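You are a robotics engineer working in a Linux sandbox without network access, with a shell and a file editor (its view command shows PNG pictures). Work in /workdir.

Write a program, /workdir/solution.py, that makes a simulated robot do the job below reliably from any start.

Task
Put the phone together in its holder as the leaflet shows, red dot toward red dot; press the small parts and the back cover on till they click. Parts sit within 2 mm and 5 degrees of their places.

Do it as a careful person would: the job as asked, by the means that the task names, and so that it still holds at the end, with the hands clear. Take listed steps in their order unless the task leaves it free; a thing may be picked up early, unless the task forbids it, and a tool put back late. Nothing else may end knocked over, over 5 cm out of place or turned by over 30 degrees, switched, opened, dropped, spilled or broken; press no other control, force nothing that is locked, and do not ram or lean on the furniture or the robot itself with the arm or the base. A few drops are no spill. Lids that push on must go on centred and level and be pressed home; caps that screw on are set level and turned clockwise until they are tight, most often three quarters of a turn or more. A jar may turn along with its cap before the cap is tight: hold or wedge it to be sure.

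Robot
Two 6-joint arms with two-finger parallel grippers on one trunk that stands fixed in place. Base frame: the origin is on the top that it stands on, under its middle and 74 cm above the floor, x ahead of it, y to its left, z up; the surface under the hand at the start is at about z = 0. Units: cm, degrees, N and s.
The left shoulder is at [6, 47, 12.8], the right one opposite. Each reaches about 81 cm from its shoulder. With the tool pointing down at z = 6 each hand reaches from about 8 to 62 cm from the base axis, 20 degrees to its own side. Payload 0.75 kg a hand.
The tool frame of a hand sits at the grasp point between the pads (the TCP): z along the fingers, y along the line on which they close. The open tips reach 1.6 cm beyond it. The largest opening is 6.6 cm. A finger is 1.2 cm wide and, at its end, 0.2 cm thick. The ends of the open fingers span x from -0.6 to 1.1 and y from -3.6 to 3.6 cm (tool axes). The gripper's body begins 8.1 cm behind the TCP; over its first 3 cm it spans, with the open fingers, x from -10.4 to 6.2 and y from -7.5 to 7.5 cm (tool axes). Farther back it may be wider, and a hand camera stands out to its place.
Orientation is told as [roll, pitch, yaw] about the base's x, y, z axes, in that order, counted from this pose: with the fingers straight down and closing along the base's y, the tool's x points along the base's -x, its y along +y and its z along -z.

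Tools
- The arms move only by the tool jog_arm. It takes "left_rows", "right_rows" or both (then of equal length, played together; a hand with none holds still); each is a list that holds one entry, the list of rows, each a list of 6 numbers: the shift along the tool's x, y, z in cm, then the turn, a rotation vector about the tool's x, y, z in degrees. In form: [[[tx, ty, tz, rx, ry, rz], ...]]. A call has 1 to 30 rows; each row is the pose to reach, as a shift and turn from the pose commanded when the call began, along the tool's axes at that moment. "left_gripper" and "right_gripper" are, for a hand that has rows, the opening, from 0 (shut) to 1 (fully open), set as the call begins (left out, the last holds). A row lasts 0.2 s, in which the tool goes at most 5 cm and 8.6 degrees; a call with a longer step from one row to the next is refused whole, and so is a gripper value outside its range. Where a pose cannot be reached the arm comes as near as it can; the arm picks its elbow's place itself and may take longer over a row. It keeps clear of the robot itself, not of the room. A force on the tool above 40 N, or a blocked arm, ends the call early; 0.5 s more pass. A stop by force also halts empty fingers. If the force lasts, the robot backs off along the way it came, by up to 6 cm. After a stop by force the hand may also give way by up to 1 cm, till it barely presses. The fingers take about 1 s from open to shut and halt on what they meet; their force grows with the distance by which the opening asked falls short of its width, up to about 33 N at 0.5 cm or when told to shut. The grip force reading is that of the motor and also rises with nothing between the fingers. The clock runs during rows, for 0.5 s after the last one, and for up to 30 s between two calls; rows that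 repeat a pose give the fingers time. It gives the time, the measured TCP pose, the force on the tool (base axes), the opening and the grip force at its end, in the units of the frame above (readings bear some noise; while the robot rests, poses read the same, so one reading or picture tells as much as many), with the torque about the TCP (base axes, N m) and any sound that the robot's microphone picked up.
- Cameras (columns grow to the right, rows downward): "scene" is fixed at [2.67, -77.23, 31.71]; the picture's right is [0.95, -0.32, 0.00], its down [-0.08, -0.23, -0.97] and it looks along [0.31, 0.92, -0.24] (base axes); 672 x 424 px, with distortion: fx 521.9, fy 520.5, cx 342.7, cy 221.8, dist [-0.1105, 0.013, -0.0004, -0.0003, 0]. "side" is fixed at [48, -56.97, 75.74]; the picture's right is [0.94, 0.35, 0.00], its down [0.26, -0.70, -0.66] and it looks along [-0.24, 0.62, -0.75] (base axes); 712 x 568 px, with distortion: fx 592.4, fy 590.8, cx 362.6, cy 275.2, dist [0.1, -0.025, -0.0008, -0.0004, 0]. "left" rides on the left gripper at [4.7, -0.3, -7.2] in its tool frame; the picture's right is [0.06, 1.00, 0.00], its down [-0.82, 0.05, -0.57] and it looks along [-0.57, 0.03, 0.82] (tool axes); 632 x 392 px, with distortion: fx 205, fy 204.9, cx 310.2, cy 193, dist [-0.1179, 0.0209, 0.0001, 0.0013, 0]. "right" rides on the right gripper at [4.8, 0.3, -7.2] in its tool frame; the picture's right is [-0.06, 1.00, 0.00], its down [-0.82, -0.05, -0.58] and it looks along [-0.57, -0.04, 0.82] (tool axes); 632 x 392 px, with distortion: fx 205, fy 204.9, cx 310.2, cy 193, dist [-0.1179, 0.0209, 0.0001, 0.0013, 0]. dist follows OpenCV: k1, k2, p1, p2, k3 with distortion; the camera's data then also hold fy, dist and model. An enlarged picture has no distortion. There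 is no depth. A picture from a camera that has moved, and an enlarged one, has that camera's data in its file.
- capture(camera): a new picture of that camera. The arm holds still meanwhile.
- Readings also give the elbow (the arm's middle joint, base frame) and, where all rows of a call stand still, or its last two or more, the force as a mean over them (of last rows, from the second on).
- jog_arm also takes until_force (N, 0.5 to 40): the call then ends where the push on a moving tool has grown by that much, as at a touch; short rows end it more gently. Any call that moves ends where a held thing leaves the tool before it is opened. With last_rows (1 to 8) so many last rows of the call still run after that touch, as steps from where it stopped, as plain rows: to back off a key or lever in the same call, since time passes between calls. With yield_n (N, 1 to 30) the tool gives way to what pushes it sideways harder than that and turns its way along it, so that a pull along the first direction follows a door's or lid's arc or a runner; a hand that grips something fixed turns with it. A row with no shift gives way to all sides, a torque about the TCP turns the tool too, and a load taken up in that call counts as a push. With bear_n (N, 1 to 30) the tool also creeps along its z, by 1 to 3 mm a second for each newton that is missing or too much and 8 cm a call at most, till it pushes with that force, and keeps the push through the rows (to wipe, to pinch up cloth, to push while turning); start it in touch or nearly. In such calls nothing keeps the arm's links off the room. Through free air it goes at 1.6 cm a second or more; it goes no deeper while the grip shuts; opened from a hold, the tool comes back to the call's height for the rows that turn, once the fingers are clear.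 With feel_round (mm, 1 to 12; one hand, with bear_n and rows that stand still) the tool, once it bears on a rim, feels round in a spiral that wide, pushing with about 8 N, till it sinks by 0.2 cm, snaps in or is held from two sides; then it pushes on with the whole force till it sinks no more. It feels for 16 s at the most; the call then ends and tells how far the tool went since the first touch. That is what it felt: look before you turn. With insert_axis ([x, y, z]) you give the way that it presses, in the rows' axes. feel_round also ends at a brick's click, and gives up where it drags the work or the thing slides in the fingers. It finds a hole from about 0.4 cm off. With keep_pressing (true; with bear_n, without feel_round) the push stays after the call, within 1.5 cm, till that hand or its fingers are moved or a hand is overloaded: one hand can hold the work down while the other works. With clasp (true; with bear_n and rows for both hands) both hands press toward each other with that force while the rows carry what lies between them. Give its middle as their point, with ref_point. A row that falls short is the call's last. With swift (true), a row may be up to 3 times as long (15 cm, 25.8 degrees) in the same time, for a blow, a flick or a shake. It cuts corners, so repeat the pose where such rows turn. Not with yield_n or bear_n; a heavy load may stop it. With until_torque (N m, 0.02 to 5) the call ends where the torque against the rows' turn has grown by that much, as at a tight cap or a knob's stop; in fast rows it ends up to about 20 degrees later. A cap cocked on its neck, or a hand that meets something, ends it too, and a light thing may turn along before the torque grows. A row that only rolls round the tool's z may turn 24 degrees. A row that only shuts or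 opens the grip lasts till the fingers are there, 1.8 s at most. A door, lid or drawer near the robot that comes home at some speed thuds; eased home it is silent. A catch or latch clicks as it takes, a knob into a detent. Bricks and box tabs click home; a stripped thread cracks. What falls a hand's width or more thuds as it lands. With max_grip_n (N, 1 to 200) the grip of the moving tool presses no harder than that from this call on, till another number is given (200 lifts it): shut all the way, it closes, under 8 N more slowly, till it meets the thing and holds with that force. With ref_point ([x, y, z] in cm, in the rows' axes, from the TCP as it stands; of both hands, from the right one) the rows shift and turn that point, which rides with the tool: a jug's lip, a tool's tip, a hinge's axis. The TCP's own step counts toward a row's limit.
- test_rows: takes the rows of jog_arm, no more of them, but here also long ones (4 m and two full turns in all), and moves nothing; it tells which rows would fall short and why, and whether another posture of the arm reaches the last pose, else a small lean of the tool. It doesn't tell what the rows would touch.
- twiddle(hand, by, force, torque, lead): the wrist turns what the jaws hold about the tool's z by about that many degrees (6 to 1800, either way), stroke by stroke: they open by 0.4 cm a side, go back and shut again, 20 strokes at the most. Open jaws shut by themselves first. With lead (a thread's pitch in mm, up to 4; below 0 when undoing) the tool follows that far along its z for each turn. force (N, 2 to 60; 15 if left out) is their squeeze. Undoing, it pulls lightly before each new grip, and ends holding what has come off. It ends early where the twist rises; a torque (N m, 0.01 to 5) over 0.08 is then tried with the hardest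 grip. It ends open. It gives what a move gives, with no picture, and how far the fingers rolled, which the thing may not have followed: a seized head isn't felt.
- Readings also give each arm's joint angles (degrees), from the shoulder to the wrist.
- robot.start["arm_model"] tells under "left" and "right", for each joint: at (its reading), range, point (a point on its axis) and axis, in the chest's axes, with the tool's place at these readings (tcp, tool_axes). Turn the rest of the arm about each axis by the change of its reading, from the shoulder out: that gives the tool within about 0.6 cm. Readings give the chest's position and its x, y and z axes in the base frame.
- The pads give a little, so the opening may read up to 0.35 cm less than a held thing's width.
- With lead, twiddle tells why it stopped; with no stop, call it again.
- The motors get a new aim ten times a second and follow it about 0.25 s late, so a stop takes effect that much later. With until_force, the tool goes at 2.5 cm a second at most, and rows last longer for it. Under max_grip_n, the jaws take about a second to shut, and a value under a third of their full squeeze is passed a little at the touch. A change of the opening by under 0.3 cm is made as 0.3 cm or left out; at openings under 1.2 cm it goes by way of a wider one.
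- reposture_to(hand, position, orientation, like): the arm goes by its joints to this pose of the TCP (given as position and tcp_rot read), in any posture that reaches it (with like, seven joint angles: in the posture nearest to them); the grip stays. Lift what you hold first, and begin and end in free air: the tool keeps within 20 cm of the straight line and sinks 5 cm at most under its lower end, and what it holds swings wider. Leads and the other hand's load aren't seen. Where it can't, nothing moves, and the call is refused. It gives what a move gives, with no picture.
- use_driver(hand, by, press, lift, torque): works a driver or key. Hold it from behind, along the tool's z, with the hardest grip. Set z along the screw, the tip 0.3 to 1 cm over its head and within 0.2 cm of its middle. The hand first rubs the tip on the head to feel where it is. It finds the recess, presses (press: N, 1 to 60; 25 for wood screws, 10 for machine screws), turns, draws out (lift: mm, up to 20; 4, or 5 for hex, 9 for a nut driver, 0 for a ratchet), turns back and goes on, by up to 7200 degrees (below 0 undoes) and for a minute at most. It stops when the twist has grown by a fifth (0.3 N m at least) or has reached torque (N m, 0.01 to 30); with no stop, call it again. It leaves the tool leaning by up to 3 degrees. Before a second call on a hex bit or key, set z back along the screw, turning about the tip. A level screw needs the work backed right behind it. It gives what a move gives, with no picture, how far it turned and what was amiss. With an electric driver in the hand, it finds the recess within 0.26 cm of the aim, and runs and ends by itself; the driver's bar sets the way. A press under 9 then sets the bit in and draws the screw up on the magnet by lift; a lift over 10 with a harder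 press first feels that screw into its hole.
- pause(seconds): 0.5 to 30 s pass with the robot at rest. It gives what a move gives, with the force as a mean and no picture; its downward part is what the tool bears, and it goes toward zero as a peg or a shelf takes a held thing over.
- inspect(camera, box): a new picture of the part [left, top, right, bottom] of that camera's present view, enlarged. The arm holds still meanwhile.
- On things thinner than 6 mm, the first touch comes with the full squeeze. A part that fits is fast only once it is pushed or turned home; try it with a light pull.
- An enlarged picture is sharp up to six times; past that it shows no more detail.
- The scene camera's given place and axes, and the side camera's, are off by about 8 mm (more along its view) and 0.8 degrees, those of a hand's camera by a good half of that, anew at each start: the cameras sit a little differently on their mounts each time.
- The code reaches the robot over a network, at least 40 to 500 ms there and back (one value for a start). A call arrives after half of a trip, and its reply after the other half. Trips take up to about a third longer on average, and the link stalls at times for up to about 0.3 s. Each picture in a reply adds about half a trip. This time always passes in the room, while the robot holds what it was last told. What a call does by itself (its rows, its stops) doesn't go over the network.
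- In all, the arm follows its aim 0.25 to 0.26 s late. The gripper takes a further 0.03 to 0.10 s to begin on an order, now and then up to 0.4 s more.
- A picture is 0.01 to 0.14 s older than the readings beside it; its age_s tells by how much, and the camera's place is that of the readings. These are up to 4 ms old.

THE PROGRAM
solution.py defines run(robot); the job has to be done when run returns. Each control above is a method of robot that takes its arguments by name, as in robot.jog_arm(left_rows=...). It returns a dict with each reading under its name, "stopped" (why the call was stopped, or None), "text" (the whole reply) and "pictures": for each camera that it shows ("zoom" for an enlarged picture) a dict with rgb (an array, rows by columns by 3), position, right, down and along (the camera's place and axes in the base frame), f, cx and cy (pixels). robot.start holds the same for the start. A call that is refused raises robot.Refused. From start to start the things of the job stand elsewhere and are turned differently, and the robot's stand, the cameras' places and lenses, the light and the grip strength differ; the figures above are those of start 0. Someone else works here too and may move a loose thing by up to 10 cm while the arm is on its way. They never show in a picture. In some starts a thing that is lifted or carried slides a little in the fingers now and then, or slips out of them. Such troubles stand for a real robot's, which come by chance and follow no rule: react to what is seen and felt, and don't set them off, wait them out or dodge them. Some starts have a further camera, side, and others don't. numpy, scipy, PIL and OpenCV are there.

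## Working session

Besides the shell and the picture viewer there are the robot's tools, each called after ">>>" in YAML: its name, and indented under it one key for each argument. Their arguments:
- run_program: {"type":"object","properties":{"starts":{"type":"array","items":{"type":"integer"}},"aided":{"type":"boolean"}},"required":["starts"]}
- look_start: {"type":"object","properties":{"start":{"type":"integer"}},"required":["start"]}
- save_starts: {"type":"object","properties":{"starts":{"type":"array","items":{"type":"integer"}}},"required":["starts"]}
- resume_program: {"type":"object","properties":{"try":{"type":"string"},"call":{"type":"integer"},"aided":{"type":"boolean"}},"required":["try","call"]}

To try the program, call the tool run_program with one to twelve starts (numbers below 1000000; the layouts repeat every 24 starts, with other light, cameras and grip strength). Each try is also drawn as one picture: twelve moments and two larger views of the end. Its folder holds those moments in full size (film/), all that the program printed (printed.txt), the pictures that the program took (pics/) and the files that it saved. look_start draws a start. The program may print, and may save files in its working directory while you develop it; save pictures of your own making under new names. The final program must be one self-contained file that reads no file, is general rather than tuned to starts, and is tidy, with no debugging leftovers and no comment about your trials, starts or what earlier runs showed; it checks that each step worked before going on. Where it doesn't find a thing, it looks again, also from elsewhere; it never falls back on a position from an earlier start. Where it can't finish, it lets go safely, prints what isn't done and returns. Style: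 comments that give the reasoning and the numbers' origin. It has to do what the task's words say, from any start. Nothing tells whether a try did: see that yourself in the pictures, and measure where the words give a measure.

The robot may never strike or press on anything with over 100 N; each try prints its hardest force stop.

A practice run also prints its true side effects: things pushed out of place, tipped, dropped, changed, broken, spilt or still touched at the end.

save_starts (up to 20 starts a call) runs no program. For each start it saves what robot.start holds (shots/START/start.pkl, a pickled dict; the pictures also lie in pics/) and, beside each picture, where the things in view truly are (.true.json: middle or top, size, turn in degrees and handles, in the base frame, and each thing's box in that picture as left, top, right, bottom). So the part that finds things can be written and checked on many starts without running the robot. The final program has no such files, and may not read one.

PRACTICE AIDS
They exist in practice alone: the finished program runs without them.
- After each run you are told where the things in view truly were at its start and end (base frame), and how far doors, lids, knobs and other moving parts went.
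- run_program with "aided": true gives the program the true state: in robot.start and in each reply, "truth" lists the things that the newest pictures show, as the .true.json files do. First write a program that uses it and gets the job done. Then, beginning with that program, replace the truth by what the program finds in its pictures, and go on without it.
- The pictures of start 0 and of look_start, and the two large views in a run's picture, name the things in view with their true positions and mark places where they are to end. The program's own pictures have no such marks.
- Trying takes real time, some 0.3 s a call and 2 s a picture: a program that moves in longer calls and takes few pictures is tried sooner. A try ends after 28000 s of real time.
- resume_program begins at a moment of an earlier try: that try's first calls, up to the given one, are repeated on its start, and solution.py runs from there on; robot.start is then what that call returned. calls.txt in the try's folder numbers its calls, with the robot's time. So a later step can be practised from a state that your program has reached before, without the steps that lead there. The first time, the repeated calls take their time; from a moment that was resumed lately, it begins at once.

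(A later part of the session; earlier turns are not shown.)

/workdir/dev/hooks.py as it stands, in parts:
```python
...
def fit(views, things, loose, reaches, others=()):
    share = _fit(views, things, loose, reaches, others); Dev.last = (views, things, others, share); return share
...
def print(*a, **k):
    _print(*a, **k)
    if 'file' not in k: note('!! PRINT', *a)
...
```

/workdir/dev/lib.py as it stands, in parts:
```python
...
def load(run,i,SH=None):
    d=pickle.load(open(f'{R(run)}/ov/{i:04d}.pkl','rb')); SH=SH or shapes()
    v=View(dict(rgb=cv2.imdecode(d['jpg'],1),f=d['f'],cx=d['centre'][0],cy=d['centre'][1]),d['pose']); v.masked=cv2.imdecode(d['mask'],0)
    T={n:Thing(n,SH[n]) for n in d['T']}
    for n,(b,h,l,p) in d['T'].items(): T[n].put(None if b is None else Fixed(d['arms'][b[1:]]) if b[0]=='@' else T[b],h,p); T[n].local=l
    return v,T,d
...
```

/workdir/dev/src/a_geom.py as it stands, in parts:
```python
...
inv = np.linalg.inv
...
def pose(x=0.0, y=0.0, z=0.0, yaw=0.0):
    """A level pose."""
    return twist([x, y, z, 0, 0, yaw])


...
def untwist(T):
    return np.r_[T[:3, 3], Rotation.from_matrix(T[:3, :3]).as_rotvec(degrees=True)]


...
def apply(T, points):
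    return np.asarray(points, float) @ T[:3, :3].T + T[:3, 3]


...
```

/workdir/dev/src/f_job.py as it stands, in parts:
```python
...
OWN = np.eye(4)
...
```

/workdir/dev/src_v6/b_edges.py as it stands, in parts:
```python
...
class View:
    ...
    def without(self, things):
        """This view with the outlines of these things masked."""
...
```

```bash
cd /workdir/dev; grep -h -E "REPLY|OFFSETS|PRINT|push|drag|checkpoint|REFUSED" ../runs/090*/log.txt | cut -c1-260; grep -h settle ../runs/090*/log.txt | awk '{print $4,$5}' | tr '\n' ' '
```

```text
[24 32s] == checkpoint 24 pick frame cpu 1
[67 94s] == checkpoint 67 place frame cpu 2
[122 201s] == checkpoint 122 seat frame cpu 2
[124 203s]   OFFSETS frame share 0.98 off [-0.    0.01 -0.02  0.11 -0.05  0.02]
[124 203s] !! PRINT frame True 124
[124 203s] == checkpoint 124 pick main board cpu 2
[149 230s] == checkpoint 149 place main board cpu 3
[222 311s] == checkpoint 222 seat main board cpu 4
[224 312s]   OFFSETS main board share 0.73 off [ 0.02  0.03 -0.01 -0.27  0.29  0.09]
[224 312s] !! PRINT main board True 224
[224 312s] == checkpoint 224 pick charging board cpu 5
[248 341s] == checkpoint 248 place charging board cpu 5
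[285 384s] == checkpoint 285 seat charging board cpu 5
[287 385s]   OFFSETS charging board share 0.88 off [ 0.01 -0.04 -0.   -0.29  0.03  0.27]
[287 385s] !! PRINT charging board True 287
[287 385s] == checkpoint 287 pick large camera cpu 6
[322 423s] == checkpoint 322 place large camera cpu 6
[355 460s] == checkpoint 355 seat large camera cpu 6
[357 461s]   OFFSETS large camera share 0.99 off [ 0.02 -0.    0.    0.08 -0.   -0.31]
[367 485s]    REPLY jog_arm None ['heard: snap']
[368 486s]      push True from [31.71 -4.59  3.16] (-7 0 -15|4) (-5 0 -23|10) (-3 6 -28|10) (-3 3 -25|1)
[372 491s]   OFFSETS large camera share 1.00 off [-0.01 -0.05 -0.01 -0.39  0.   -0.04]
[372 491s] !! PRINT large camera True 372
[372 491s] == checkpoint 372 pick small camera cpu 6
[394 515s] == checkpoint 394 place small camera cpu 7
[429 551s] == checkpoint 429 seat small camera cpu 7
[431 552s]   OFFSETS small camera share 1.00 off [-0.02 -0.02 -0.    0.03 -0.02 -0.3 ]
[449 581s]    REPLY jog_arm None ['heard: snap']
[450 582s]      push True from [31.31 -6.93  3.13] (-3 6 -16|4) (0 7 -21|11) (-1 9 -23|11) (0 6 -29|16) (-5 11 -23|-1)
[454 587s]   OFFSETS small camera share 1.00 off [-0.06 -0.01 -0.01  0.01  0.36 -0.17]
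[454 587s] !! PRINT small camera True 454
[454 587s] == checkpoint 454 pick shield cpu 7
[476 614s] == checkpoint 476 place shield cpu 8
[522 659s] == checkpoint 522 seat shield cpu 8
[524 660s]   OFFSETS shield share 1.00 off [ 0.02 -0.    0.02  0.47 -0.07  0.7 ]
[539 698s]    REPLY jog_arm None ['heard: snap']
[540 699s]      push True from [27.81 -5.25  2.99] (0 -5 -22|5) (-3 -13 -21|7) (-2 -12 -24|11) (-2 -11 -25|14) (-5 -8 -32|17) (-6 -10 -31|0)
[544 704s]   OFFSETS shield share 1.00 off [ 0.   -0.06 -0.01 -0.01  0.25  0.73]
[544 704s] !! PRINT shield True 544
[544 704s] == checkpoint 544 pick vibration motor cpu 8
[565 728s] == checkpoint 565 place vibration motor cpu 8
[589 762s] == checkpoint 589 seat vibration motor cpu 9
[591 763s]   OFFSETS vibration motor share 1.00 off [-0.01 -0.    0.    0.05 -0.03 -0.02]
[605 794s]    REPLY jog_arm None ['heard: snap']
[606 795s]      push True from [30.84  4.78  3.  ] (-4 -9 -19|4) (-5 -9 -20|7) (-2 -6 -28|12) (-7 -17 -25|-1)
[610 800s]   OFFSETS vibration motor share 1.00 off [ 0.05 -0.01 -0.01 -0.03 -0.43  0.33]
[610 800s] !! PRINT vibration motor True 610
[610 800s] == checkpoint 610 pick loudspeaker cpu 9
[634 825s] == checkpoint 634 place loudspeaker cpu 9
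[657 855s] == checkpoint 657 seat loudspeaker cpu 10
[659 856s]   OFFSETS loudspeaker share 0.99 off [-0.02 -0.    0.    0.01  0.11 -0.95]
[674 888s]    REPLY jog_arm None ['heard: snap']
[675 889s]      push True from [27.71  4.5   2.98] (-1 -2 -17|9) (-3 -5 -17|8) (-3 -7 -28|12) (-3 -7 -25|3)
[679 894s]   OFFSETS loudspeaker share 1.00 off [ 0.05 -0.01 -0.01 -0.12 -0.39 -0.88]
[679 894s] !! PRINT loudspeaker True 679
[679 894s] == checkpoint 679 pick battery cpu 10
[702 920s] == checkpoint 702 place battery cpu 10
[727 946s] == checkpoint 727 seat battery cpu 11
[729 947s]   OFFSETS battery share 1.00 off [-0.01  0.05  0.01 -0.9  -0.06  0.08]
[729 947s] !! PRINT battery True 729
[729 947s] == checkpoint 729 pick connector strip cpu 11
[756 976s] == checkpoint 756 place connector strip cpu 11
[777 1005s] == checkpoint 777 seat connector strip cpu 11
[779 1006s]   OFFSETS connector strip share 0.98 off [ 0.   -0.01 -0.   -0.08  0.1  -0.05]
[800 1040s]      push False from [29.65  0.    3.03] (-4 -6 -21|4) (-5 -8 -23|8) (-5 -8 -25|13) (-5 -8 -25|14) (-5 -8 -26|18) (-5 -7 -26|21) (-5 -7 -26|22) (-5 -7 -26|23) (-5 -8 -26|25) (-4 -9 -28|30) (-4 -10 -28|34) (-5 -5 -21|2)
[804 1045s]   OFFSETS connector strip share 0.98 off [ 0.07 -0.05  0.   -0.05  0.1  -0.25]
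[833 1083s]      push False from [29.63 -4.08  3.  ] (-4 -9 -22|5) (-5 -10 -22|7) (-5 -10 -23|10) (-4 -10 -23|14) (-4 -10 -24|17) (-5 -10 -24|20) (-5 -10 -24|21) (-5 -10 -25|24) (-5 -10 -25|28) (-4 -10 -26|31) (-4 -9 -27|36) (-2 -9 -16|2)
[837 1088s]   OFFSETS connector strip share 0.95 off [ 0.06 -0.04 -0.01  0.04  0.13 -1.91]
[853 1122s]      drag (array([0.06, 0.06]), 5) from [29.56 -0.71  3.06] (0 -1 -22|5) (-1 -2 -25|5) (0 -1 -25|5) (4 4 -26|6) (4 4 -26|3)
[857 1127s]   OFFSETS connector strip share 0.99 off [ 0.05 -0.06 -0.   -0.06  0.14 -1.94]
[870 1150s]      drag (array([0.09, 0.06]), 5) from [29.52 -0.96  3.02] (-2 0 -19|6) (-2 0 -19|6) (-1 0 -19|6) (-1 1 -19|6) (4 9 -19|7) (5 9 -18|2)
[874 1156s]   OFFSETS connector strip share 0.98 off [ 0.06 -0.03 -0.   -0.07  0.15 -1.95]
[899 1198s]      push False from [29.65  3.97  3.06] (-3 -13 -31|2) (-3 -14 -31|8) (-3 -14 -32|10) (-3 -14 -32|15) (-3 -14 -32|18) (-3 -13 -33|20) (-3 -13 -33|22) (-2 -13 -34|29) (-2 -11 -34|32) (-2 -10 -34|31) (-2 -10 -34|34) (-5 -18 -30|-1)
[903 1204s]   OFFSETS connector strip share 0.99 off [ 0.06 -0.04 -0.01 -0.05 -0.08 -1.71]
[903 1204s] !! PRINT connector strip False 903
[903 1204s] == checkpoint 903 pick back cover cpu 13
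[947 1267s] == checkpoint 947 place back cover cpu 14
[980 1324s] == checkpoint 980 seat back cover cpu 14
[982 1326s]   OFFSETS back cover share 0.95 off [-0.02 -0.02 -0.02  0.03 -0.08 -0.01]
[996 1349s]    REPLY jog_arm None ['heard: snap']
[997 1350s]      push True from [29.36 -1.05  3.39] (-4 -6 -26|7) (-5 -8 -26|7) (-5 -8 -27|12) (-5 -7 -28|13) (-5 -7 -29|16) (-5 -7 -29|19) (-5 -6 -30|22) (-5 -7 -38|26) (-4 -6 -35|0)
[1001 1356s]   OFFSETS back cover share 0.91 off [-0.03 -0.03 -0.1  -0.46 -0.34 -0.19]
[1001 1356s] !! PRINT back cover True 1001
[1001 1356s] == checkpoint 1001 end cpu 14
True 6 True 8 True 4 True 6 True 5 True 4 True 25 True 3 True 3 True 3 True 1 True 18 True 37 True 2 True 2 True 3 True 5 True 5 True 11 True 4 True 5 True 9 True 2 True 16 True 1 True 5 True 3 True 2 True 1 True 12 True 8 True 7 True 6 True 2 True 1 True 2 True 3 True 28 True 1 True 8 True 2 True 2 True 1 True 1 True 8 True 2 True 8 True 3 True 2 True 3 True 1 True 7 True 3 True 8 True 3 True 2 True 2 True 3 True 7 True 4 True 2 True 5 True 2 True 4 True 1 True 7 True 3 True 10 True 1 True 6 True 2 True 4 True 3 True 6 True 5 True 9 True 4 True 2 True 11 True 7 True 2 True 3 
```

View /workdir/runs/090_start1/film.png

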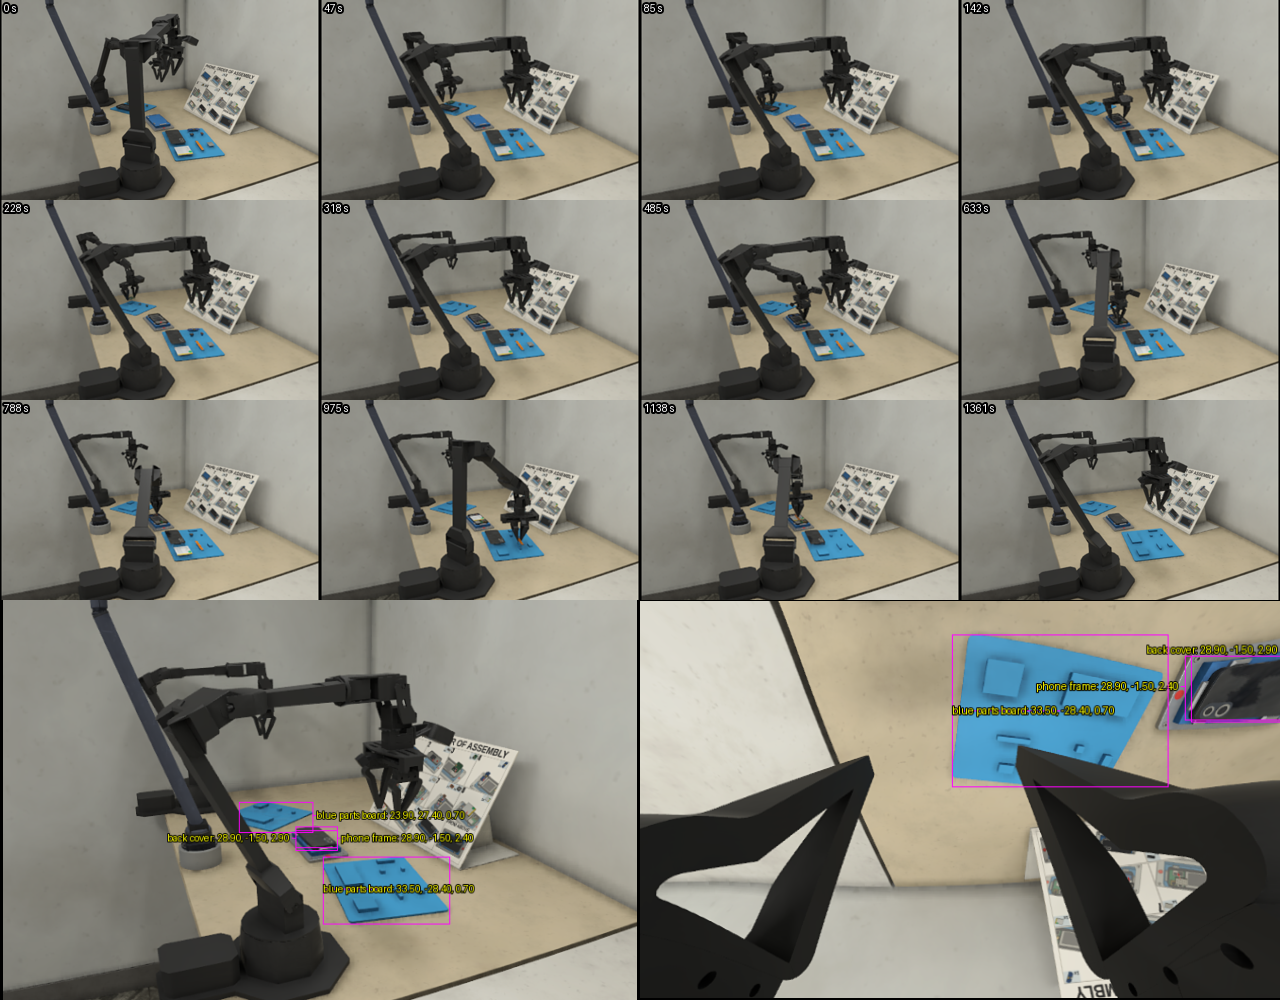

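```bash
cd /workdir/dev; grep -E "look|REPLY" ../runs/088*/log.txt | cut -c1-230 | sed -n 6,26p; for r in 064 065 066 067 068 069 070 071 072 073 074 075 076 077 078 079 080 081 084 085 087; do echo "== $r"; sed -n '/^def run/,$p' ../runs/${r}_start0/solution.py | grep -vE "^\s*(job=begin|def run)" | cut -c1-170 | tail -9; done | head -230
```

```text
[343 560s]   look right holder 11 share 0.95 shift [-0.06  0.3  -0.11] turn [-0.66 -1.82  2.96] z 3.20 | fram 0.98 [ 0  2 -1] | main 0.92 [2 0 1] | char 0.50 [0 0 0]
[350 571s]   look right holder 13 share 0.93 shift [-0.06  0.3  -0.12] turn [-0.64 -1.8   2.97] z 2.87 | fram 0.99 [ 0  2 -1] | main 0.93 [-1  0  1] | char 0.54 [1 0 0]
[384 607s]   look right holder 15 share 0.90 shift [-0.08  0.32 -0.1 ] turn [-0.64 -1.78  2.98] z 2.76 | fram 0.99 [ 2  1 -1] | main 0.84 [-1 -4  0] | char 0.59 [ 0 -1  0]
[389 614s]   look right holder 17 share 0.86 shift [-0.04  0.31 -0.09] turn [-0.63 -1.77  2.99] z 2.66 | fram 0.97 [ 2  1 -1] | main 0.76 [-1 -5  0] | char 0.69 [ 0 -1  0]
[394 620s]   look right holder 19 share 0.85 shift [-0.06  0.33 -0.1 ] turn [-0.63 -1.76  3.  ] z 2.66 | fram 0.97 [-1  3 -1] | main 0.76 [-2 -4  1] | char 0.62 [-1  1  1]
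[399 626s]   look right holder 21 share 0.87 shift [-0.06  0.3  -0.11] turn [-0.64 -1.75  2.99] z 2.65 | fram 0.97 [-3  3 -1] | main 0.78 [-2 -4  1] | char 0.70 [-2  1  1]
[404 632s]   look right holder 23 share 0.93 shift [-0.06  0.28 -0.1 ] turn [-0.66 -1.73  2.99] z 2.55 | fram 0.98 [-4  3  0] | main 0.93 [ 0 -3  1] | char 0.66 [-2  1  1]
[409 638s]   look right holder 25 share 0.92 shift [-0.07  0.28 -0.1 ] turn [-0.66 -1.72  3.  ] z 2.55 | fram 0.99 [-2  4 -1] | main 0.90 [ 0 -3  1] | char 0.62 [-1  1  1]
[414 644s]   look right holder 27 share 0.92 shift [-0.07  0.33 -0.1 ] turn [-0.66 -1.71  2.99] z 2.54 | fram 0.97 [2 3 0] | main 0.91 [ 1 -2  1] | char 0.63 [-1  1  1]
[419 650s]   look right holder 29 share 0.93 shift [-0.06  0.32 -0.11] turn [-0.65 -1.7   2.98] z 2.56 | fram 0.98 [2 3 0] | main 0.92 [ 3 -1  1] | char 0.66 [-1  2  1]
[424 656s]   look right holder 31 share 0.95 shift [-0.06  0.31 -0.09] turn [-0.63 -1.69  2.99] z 2.54 | fram 0.97 [3 3 0] | main 0.95 [ 3 -1  1] | char 0.75 [1 2 0]
[429 662s]   look right holder 33 share 0.93 shift [-0.07  0.31 -0.09] turn [-0.62 -1.68  3.01] z 2.57 | fram 0.99 [3 3 0] | main 0.91 [ 6 -4  2] | char 0.63 [1 2 0]
[434 668s]   look right holder 35 share 0.94 shift [-0.07  0.31 -0.09] turn [-0.61 -1.67  3.03] z 2.53 | fram 0.99 [ 3  3 -1] | main 0.93 [ 4 -2  1] | char 0.66 [1 2 0]
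[439 675s]   look right holder 37 share 0.93 shift [-0.06  0.32 -0.1 ] turn [-0.6  -1.66  3.03] z 2.55 | fram 0.98 [3 3 1] | main 0.94 [ 4  3 -3] | char 0.49 [1 0 0]
[444 681s]   look right holder 39 share 0.93 shift [-0.06  0.32 -0.1 ] turn [-0.59 -1.66  3.02] z 2.52 | fram 0.98 [2 3 0] | main 0.93 [ 1  2 -6] | char 0.52 [0 0 0]
[449 687s]   look right holder 41 share 0.93 shift [-0.07  0.32 -0.1 ] turn [-0.59 -1.65  2.99] z 2.50 | fram 0.99 [1 3 1] | main 0.93 [-1  2 -5] | char 0.44 [-1  0  1]
[454 693s]   look right holder 43 share 0.94 shift [-0.07  0.3  -0.09] turn [-0.59 -1.64  3.01] z 2.50 | fram 0.99 [3 3 0] | main 0.94 [ 1  1 -6] | char 0.57 [0 0 0]
[459 699s]   look right holder 45 share 0.92 shift [-0.04  0.31 -0.08] turn [-0.58 -1.63  3.01] z 2.53 | fram 0.99 [3 1 1] | main 0.92 [ 5 -4  2] | char 0.59 [1 0 0]
[464 705s]   look right holder 47 share 0.91 shift [-0.05  0.31 -0.08] turn [-0.57 -1.62  3.01] z 2.48 | fram 0.99 [3 0 0] | main 0.90 [ 5 -4  2] | char 0.59 [1 0 0]
== 064
    try:
        note('pressed',job.press(a,STEPS[9],STEPS[9].presses[0]))
        step=STEPS[10]
        checkpoint(job,'pick '+step.name); job.rehearse(a,step); note('picked',job.pick(a,step))
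        checkpoint(job,'place '+step.name); note('placed',job.place(a,step))
        for spot in step.presses: checkpoint(job,'press '+step.name); note('pressed',job.press(a,step,spot))
    finally: checkpoint(job,'end')
== 065
    try:
        for spot in ((0,0,0.025),(4.06,0,0.04),(-4.06,0,0.04),(2,0,0.025),(-2,0,0.025)):
            r=job.press(a,STEPS[9],spot); note('pressed',spot,r); checkpoint(job,'x')
    finally: checkpoint(job,'end')
== 066
        a=job.arms[side]
        job.approach(a,h,F@pose(x,0,4,yaw),FULL_OPENING)
        for dx,z,lean,turn in ((1,3.5,15,0),(2,3.5,35,0),(2,3.5,48,0),(2,3.5,40,30),(2,3.5,40,-30),(1,3.5,10,80*a.sign),(1,3.5,35,80*a.sign)):
            goal=part.pose@pose(x,0,0,yaw+turn)@pose(-dx,0,z-0.7)@twist([0,0,0,0,-lean,0])
            try:
                a.travel(goal,1.5); job.locate(a,h); v=job.look(a,h,part)
                v=a.picture(rectangle(part.pose@pose(x),1,1)); record(v,job.on(h),[],'close')
            except Trouble as e: note('TROUBLE',e)
        a.travel(F@pose(x,0,5,yaw)); job.park(a)
== 067
        a.travel(pose(z=3)@part.pose@hand,2); a.aim(a.command); job.locate(a,h); a.travel(pose(z=1.2)@part.pose@hand,1); job.look(a,h,part)
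        goal=part.pose@hand; a.grip(0,max_grip_n=15); a.settle(pose(z=0.5)@goal,0.1,0.15); a.settle(pose(z=0.1)@goal,0.07,0.08,lane=0.1)
        shots('free'); joints=a.joints; share=-np.degrees(a.chain.forward(joints)[1][2])/100/STIFFNESS
        for f in (1,2,3,4,6,8,11,15,20,25,30,35,38):
            st=a.play([a.chain.forward(a.lead(joints,f*share))[0]]*3)
            low=apply(inv(F)@a.pose,[[.6,0,0],[-.6,0,0]]); note('  f',f,low[low[:,2].argmin()].round(3),a.reading('contact_force'),st)
            if f in (4,15,35): shots('f%d'%f)
            if st: break
        a.travel(pose(z=2)@goal,0.7); a.grip(FULL_OPENING); shots('after')
== 068
        a.travel(pose(z=3)@part.pose@hand,2); a.aim(a.command); job.locate(a,h); a.travel(pose(z=1.2)@part.pose@hand,1); job.look(a,h,part)
        goal=part.pose@hand; a.grip(0,max_grip_n=15); a.settle(pose(z=0.5)@goal,0.1,0.15); a.settle(pose(z=0.1)@goal,0.07,0.08,lane=0.1)
        shots('free'); joints=a.joints; share=-np.degrees(a.chain.forward(joints)[1][2])/100/STIFFNESS
        for f in (0.5,1,2,4,8,15,25,35):
            st=a.play([a.chain.forward(a.lead(joints,f*share))[0]]*3)
            low=apply(inv(F)@a.pose,[[.6,0,0],[-.6,0,0]]); note('  f',f,low[low[:,2].argmin()].round(3),a.reading('contact_force'),st)
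            if f in (1,4,15,35): shots('f%d'%f)
            if st: break
        a.travel(pose(z=2)@goal,0.7); a.grip(FULL_OPENING); shots('after')
== 069
    a,b=job.arms['right'],job.arms['left']
    note('picked',job.pick(a,step)); checkpoint(job,'in hand')
    note('placed',job.place(a,step)); checkpoint(job,'laid')
    note('pressed',job.press(a,step,(0,0,0.025))); checkpoint(job,'end')
== 070
            joints=a.joints; share=-np.degrees(a.chain.forward(joints)[1][2])/100/STIFFNESS
            down=a.chain.forward(a.lead(joints,22*share))[0]
            if run_up>0.1: a.travel(pose(z=run_up)@goal,1)
            st=a.play([down]*3)
            low=apply(inv(F)@a.pose,[[.6,0,0],[-.6,0,0]]); note('  fast',x,run_up,low[low[:,2].argmin()].round(3),a.reading('contact_force'),st)
            a.play([a.chain.forward(a.lead(joints,s*22*share))[0] for s in (.6,.3,0)])
        a.travel(pose(z=2)@goal,0.7); a.grip(FULL_OPENING); job.measure([job.look(a,h,part)],part,LET_GO)
        if job.link.clicks: break
    checkpoint(job,'end')
== 071
            joints=a.joints; share=-np.degrees(a.chain.forward(joints)[1][2])/100/STIFFNESS
            down=a.chain.forward(a.lead(joints,22*share))[0]
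            if run_up>0.1: a.travel(pose(z=run_up)@goal,1)
            st=a.play([down]*3,swift=True)
            low=apply(inv(F)@a.pose,[[.6,0,0],[-.6,0,0]]); note('  fast',x,run_up,low[low[:,2].argmin()].round(3),a.reading('contact_force'),st)
            a.play([a.chain.forward(a.lead(joints,s*22*share))[0] for s in (.6,.3,0)])
        a.travel(pose(z=2)@goal,0.7); a.grip(FULL_OPENING); job.measure([job.look(a,h,part)],part,LET_GO)
        if job.link.clicks: break
    checkpoint(job,'end')
== 072
        if mode=='hard': a.push([1,2,3,4,6,10,15,20,25,30,34,38,42,46,50,55])
        else:
            ax=(inv(a.read@inv(TIPS))[:3,:3]@[0,0,-1]).tolist()
            k=dict(bear_n=30) if mode=='bear' else dict(bear_n=25,feel_round=1.5,insert_axis=ax)
            st=a.play([a.command]*(30 if mode=='bear' else 3),**k)
            low=apply(inv(F)@a.pose,[[.6,0,0],[-.6,0,0]]); note('  mode',mode,x,low[low[:,2].argmin()].round(3),a.reading('contact_force'),st)
        a.aim(a.read); a.travel(pose(z=2)@goal,0.7); a.grip(FULL_OPENING); job.measure([job.look(a,h,part)],part,LET_GO)
        if job.link.clicks: break
    checkpoint(job,'end')
== 073
    a,b=job.arms['right'],job.arms['left']; step.place=(-1.06,0.28,0.66,180)
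    note('picked',job.pick(a,step)); checkpoint(job,'in hand')
    note('placed',job.place(a,step)); checkpoint(job,'laid')
    for x in (0,-3.6,3.6):
        note('pressed',job.press(a,step,(x,0,0.025))); checkpoint(job,'end')
        if job.link.clicks: break
== 074
    hand=job.hand_on(a,step,step.presses[0],0,0)
    a.travel(pose(z=1.2)@part.pose@hand,1); job.look(a,h,part); shots('free')
    goal=part.pose@hand; a.grip(0,max_grip_n=15); a.settle(pose(z=0.5)@goal,0.1,0.15); a.settle(pose(z=0.12)@goal,0.07,0.08,lane=0.1)
    shots('free'); joints=a.joints; share=-np.degrees(a.chain.forward(joints)[1][2])/100/STIFFNESS
    for f in (1,2.5,4,5.5,7,8.5,10,11.5,13,14.5,16,18):
        st=a.play([a.chain.forward(a.lead(joints,f*share))[0]]*3)
        shots('f%.1f'%f)
        if job.link.clicks: break
    a.travel(pose(z=2)@goal,0.7); a.grip(FULL_OPENING); shots('after')
== 075
    hand=job.hand_on(a,step,step.presses[0],0,0)
    a.travel(pose(z=1.2)@part.pose@hand,1); job.look(a,h,part); shots('free')
    goal=part.pose@hand; a.grip(0,max_grip_n=15); a.settle(pose(z=0.5)@goal,0.1,0.15); a.settle(pose(z=0.12)@goal,0.07,0.08,lane=0.1)
    shots('free'); joints=a.joints; share=-np.degrees(a.chain.forward(joints)[1][2])/100/STIFFNESS
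    for f in (1,2.5,4,5.5,7,8.5,10,11.5,13,14.5,16,18):
        st=a.play([a.chain.forward(a.lead(joints,f*share))[0]]*3)
        shots('f%.1f'%f)
        if job.link.clicks: break
    a.travel(pose(z=2)@goal,0.7); a.grip(FULL_OPENING); shots('after')
== 076
        goal=part.pose@hand; a.grip(0,max_grip_n=15); a.settle(pose(z=0.5)@goal,0.1,0.15); job.look(a,h,part,0.1); a.settle(pose(z=0.08)@goal,0.04,0.06,lane=0.05)
        shots('free'); joints=a.joints; share=-np.degrees(a.chain.forward(joints)[1][2])/100/STIFFNESS
        for f in (0.5,1,2,4,7,10,14,18,24):
            st=a.play([a.chain.forward(a.lead(joints,f*share))[0]]*3)
            low=apply(inv(F)@a.pose,[[.6,0,0],[-.6,0,0]]); note('  f',f,low[low[:,2].argmin()].round(3),a.reading('contact_force'),st)
            shots('f%.1f'%f)
            if st or job.link.clicks: break
        a.travel(pose(z=2)@goal,0.7); a.grip(FULL_OPENING); shots('after')
        if job.link.clicks: break
== 077
        shots('free'); joints=a.joints; share=-np.degrees(a.chain.forward(joints)[1][2])/100/STIFFNESS
        for f in (0.5,1,2,3,4,5.5,7,10,14,18,24,30,34):
            st=a.play([a.chain.forward(a.lead(joints,f*share))[0]]*4)
            note('  f',f,untwist(inv(F)@a.pose@pose(yaw=-yaw_of(hand))).round(3),a.reading('contact_force'),st)
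            if f in (1,3,7,24): shots('f%.1f'%f)
            if st or job.link.clicks: break
        a.play([a.chain.forward(a.lead(joints,s*f*share))[0] for s in (0.6,0.3,0)])
        a.travel(pose(z=2)@goal,0.7); a.grip(FULL_OPENING); job.measure([job.look(a,h,part)],part,LET_GO)
        if job.link.clicks: break
== 078
        shots('free'); joints=a.joints; share=-np.degrees(a.chain.forward(joints)[1][2])/100/STIFFNESS
        for f in (0.5,1,2,3,4,5.5,7,10,14,18,24,30,34):
            st=a.play([a.chain.forward(a.lead(joints,f*share))[0]]*4)
            note('  f',f,untwist(inv(F)@a.pose@pose(yaw=-yaw_of(hand))).round(3),a.reading('contact_force'),st)
            if f in (1,3,7,24): shots('f%.1f'%f)
            if st or job.link.clicks: break
        a.play([a.chain.forward(a.lead(joints,s*f*share))[0] for s in (0.6,0.3,0)])
        a.travel(pose(z=2)@goal,0.7); a.grip(FULL_OPENING); job.measure([job.look(a,h,part)],part,LET_GO)
        if job.link.clicks: break
== 079
        try: b.travel(pose(*(over[:3,3]-s0[:3,3])*s)@pose(*s0[:3,3])@twist([0,0,0,*untwist(over@inv(s0))[3:]*s])@pose(*-s0[:3,3])@s0)
        except Trouble as e: note(e); return
        m(s)
    for i in range(4): job.link.call('pause',seconds=30); m('wait')
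    for i in range(4):
        for g in (s0,over):
            try: b.travel(g)
            except Trouble as e: note(e); return
            m('trip')
== 080
        job.measure([b.picture(part.corners(0.5))],part,[.2,.1,.2,8,5,3]); note('   ',tag,b.reading('opening'),b.reading('gripper_force'),untwist(inv(part.local)))
    s0=pose(z=TRANSIT-b.pose[2,3])@b.pose
    over=F@pose(*step.place)@inv(part.local)
    for i in range(30):
        try:
            job.approach(b,h,over); note('there',i,b.pose[:3,3]); 
            if i%5==0: m('trip')
            job.approach(b,job.things['right'],s0); note('back',i)
        except Trouble as e: note(e); record(b.picture(),[],[],'drop'); return
== 081
        job.measure([b.picture(part.corners(0.5))],part,[.2,.1,.2,8,5,3]); note('   ',tag,b.reading('opening'),b.reading('gripper_force'),untwist(inv(part.local)))
    s0=pose(z=TRANSIT-b.pose[2,3])@b.pose
    over=job.things[step.seat].pose@pose(*step.place)@inv(part.local); over=pose(z=TRANSIT-over[2,3])@over
    job.rise(b); m('start')
    for i in range(40):
        try:
            b.travel(over); b.travel(s0)
            if i%5==4: m('trip %d'%i)
        except Trouble as e: note(i,e); record(b.picture(),[],[],'drop'); return
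== 084
        shots('free'); joints=a.joints; share=-np.degrees(a.chain.forward(joints)[1][2])/100/STIFFNESS
        for f in (0.5,1,2,3,4,5.5,7,10,14,18,24,30,34):
            st=a.play([a.chain.forward(a.lead(joints,f*share))[0]]*4)
            note('  f',f,(untwist(inv(F)@a.pose@pose(yaw=-yaw_of(hand)))+[0,0,.253,0,0,0]).round(3),a.reading('contact_force'),st)
            if f in (1,3,7,24): shots('f%.1f'%f)
            if st or job.link.clicks: break
        a.play([a.chain.forward(a.lead(joints,s*f*share))[0] for s in (0.6,0.3,0)])
        a.travel(pose(z=2)@goal,0.7); a.grip(FULL_OPENING); job.measure([job.look(a,h,part)],part,LET_GO)
        if job.link.clicks: break
== 085
        shots('free'); joints=a.joints; share=-np.degrees(a.chain.forward(joints)[1][2])/100/STIFFNESS
        for f in (0.5,1,2,3,4,5.5,7,10,14,18,24,30,34):
            st=a.play([a.chain.forward(a.lead(joints,f*share))[0]]*4)
            note('  f',f,(untwist(inv(F)@a.pose@pose(yaw=-yaw_of(hand)))+[0,0,.253,0,0,0]).round(3),a.reading('contact_force'),st)
            if f in (1,3,7,24): shots('f%.1f'%f)
            if st or job.link.clicks: break
        a.play([a.chain.forward(a.lead(joints,s*f*share))[0] for s in (0.6,0.3,0)])
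        a.travel(pose(z=2)@goal,0.7); a.grip(FULL_OPENING); job.measure([job.look(a,h,part)],part,LET_GO)
        if job.link.clicks: break
== 087
        shots('free'); joints=a.joints; share=-np.degrees(a.chain.forward(joints)[1][2])/100/STIFFNESS
        for f in (0.5,1,2,3,4,5.5,7,8.5,10,12,14,18,24,30,34):
            st=a.play([a.chain.forward(a.lead(joints,f*share))[0]]*4)
            note('  f',f,(untwist(inv(F)@a.pose@pose(yaw=-yaw_of(hand)))).round(3),a.reading('contact_force'),st)
            if f in (1,3,7,24): shots('f%.1f'%f)
            if st or job.link.clicks: break
        a.play([a.chain.forward(a.lead(joints,s*f*share))[0] for s in (0.6,0.3,0)])
        a.travel(pose(z=2)@goal,0.7); a.grip(FULL_OPENING); job.measure([job.look(a,h,part)],part,LET_GO)
        if job.link.clicks: break
```

```bash
cd /workdir/dev; cat c1.py; cat > c3.py <<'E'
from lib import *
for i in range(9,49,2):
    v,T,d=load('88',i)
    v=v.without([T['connector strip']])
    out=[]
    for n in ('main board',):
        t=T[n]; best=None
        for z in (0,.05,.1):
            t.local=t.home@pose(z=z)
            s=fit([v],[t],{t:([.1,.1,.1,2,2,2],OWN)},(.12,.07,.04,.03,.03),[T['frame']])
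            if best is None or s>best[0]: best=(s,untwist(inv(t.home)@t.local),apply(t.local,[-1.63,.296,0])-apply(t.home,[-1.63,.296,0]))
        print(i,d['calls'],n,'%.2f'%best[0],best[1],'pad',best[2],'| frame',untwist(inv(T['frame'].home)@T['frame'].local)[[0,1,5]],'| strip',untwist(inv(T['main board'].pose)@T['connector strip'].pose@pose(4.06))[:3])
E
python3 c3.py
```

```text
from lib import *
import sys
run=sys.argv[1]
for i in eval(sys.argv[2]):
    v,T,d=load(run,i)
    if d['tag']!='look': continue
    things=[T[n] for n in d['things']]; h=T['holder']; h.home=h.local
    loose={h:([.1,.1,.1,.3,.3,.3],inv(h.home)@v.pose)}
    for n in ('frame','main board','charging board'):
        t=T[n]; t.home=t.local; loose[t]=([.1,.1,.1 if n!='frame' else .002,1 if n!='frame' else .01,1 if n!='frame' else .01,1],OWN)
    fit([v],things,loose,(.15,.1,.06,.04,.03,.03,.03))
    print(i,d['calls'],*['| %s %.2f %s'%(n[:4],T[n].share,untwist(T[n].local).round(2)) for n in ('main board','charging board')])
9 340 main board 0.93 [ 0.008  0.007 -0.007 -0.299  1.594  0.201] pad [0.008 0.001 0.037] | frame [ 0.002  0.017 -0.08 ] | strip [-1.608  0.246  1.831]
11 343 main board 0.95 [ 0.011  0.005 -0.007 -0.178  1.429  0.152] pad [0.01  0.001 0.033] | frame [-0.     0.017 -0.089] | strip [-1.649  0.336  0.983]
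13 350 main board 0.95 [-0.002  0.003  0.035  0.234 -0.144  0.138] pad [-0.003 -0.001  0.032] | frame [ 0.004  0.017 -0.08 ] | strip [-1.65   0.278  0.642]
15 384 main board 0.94 [ 0.    -0.03   0.077  0.325 -1.211  0.068] pad [ 0.    -0.032  0.045] | frame [ 0.023  0.009 -0.123] | strip [-1.671  0.321  0.521]
17 389 main board 0.86 [ 0.002 -0.041  0.105  0.807 -2.     0.007] pad [ 0.003 -0.041  0.052] | frame [ 0.023  0.007 -0.111] | strip [-1.57   0.256  0.425]
19 394 main board 0.89 [-0.    -0.033  0.119  0.494 -2.206  0.061] pad [ 0.001 -0.035  0.059] | frame [-0.014  0.027 -0.128] | strip [-1.619  0.271  0.419]
21 399 main board 0.90 [-0.001 -0.032  0.113  0.402 -2.16   0.089] pad [-0.001 -0.035  0.054] | frame [-0.031  0.026 -0.084] | strip [-1.631  0.267  0.416]
23 404 main board 0.94 [ 0.004 -0.026  0.028  0.393  0.207  0.097] pad [ 0.004 -0.028  0.036] | frame [-0.039  0.032 -0.04 ] | strip [-1.68   0.25   0.308]
25 409 main board 0.93 [ 0.007 -0.025  0.032  0.331  0.22   0.114] pad [ 0.007 -0.028  0.04 ] | frame [-0.02   0.036 -0.075] | strip [-1.68   0.251  0.306]
27 414 main board 0.91 [ 0.009 -0.023  0.026  0.352  0.352  0.126] pad [ 0.008 -0.026  0.038] | frame [ 0.019  0.034 -0.044] | strip [-1.68   0.251  0.296]
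29 419 main board 0.86 [ 0.019 -0.013  0.008  0.284  1.215  0.044] pad [ 0.019 -0.015  0.044] | frame [0.019 0.034 0.01 ] | strip [-1.671  0.269  0.321]
31 424 main board 0.89 [ 0.027 -0.011  0.018  0.096  1.249  0.046] pad [ 0.027 -0.012  0.054] | frame [ 0.029  0.034 -0.013] | strip [-1.617  0.283  0.271]
33 429 main board 0.66 [ 0.047 -0.029  0.037  0.476  2.511  0.029] pad [ 0.048 -0.03   0.11 ] | frame [ 0.029  0.028 -0.036] | strip [-1.593  0.266  0.257]
35 434 main board 0.81 [ 0.03  -0.018  0.023  0.233  1.568  0.   ] pad [ 0.031 -0.018  0.068] | frame [ 0.029  0.035 -0.088] | strip [-1.612  0.305  0.248]
37 439 main board 0.94 [ 0.037  0.03   0.007 -0.093 -0.882 -0.254] pad [ 0.038  0.038 -0.018] | frame [0.027 0.033 0.053] | strip [-1.624  0.332  0.373]
39 444 main board 0.94 [ 0.018  0.026  0.026 -0.153 -0.534 -0.546] pad [0.021 0.042 0.01 ] | frame [0.023 0.034 0.048] | strip [-1.636  0.377  0.295]
41 449 main board 0.94 [-0.007  0.018  0.011 -0.168 -1.324 -0.56 ] pad [-0.003  0.034 -0.028] | frame [0.008 0.034 0.05 ] | strip [-1.688  0.384  0.302]
43 454 main board 0.94 [ 0.013  0.015  0.035 -0.189 -0.937 -0.53 ] pad [0.016 0.03  0.008] | frame [0.028 0.027 0.041] | strip [-1.653  0.38   0.259]
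45 459 main board 0.69 [ 0.039 -0.027  0.04   0.363  2.027  0.104] pad [ 0.04  -0.03   0.099] | frame [0.026 0.008 0.071] | strip [-1.64   0.276  0.225]
47 464 main board 0.64 [ 0.041 -0.029  0.047  0.374  1.912  0.114] pad [ 0.041 -0.033  0.103] | frame [ 0.028 -0.001  0.012] | strip [-1.636  0.262  0.135]
```

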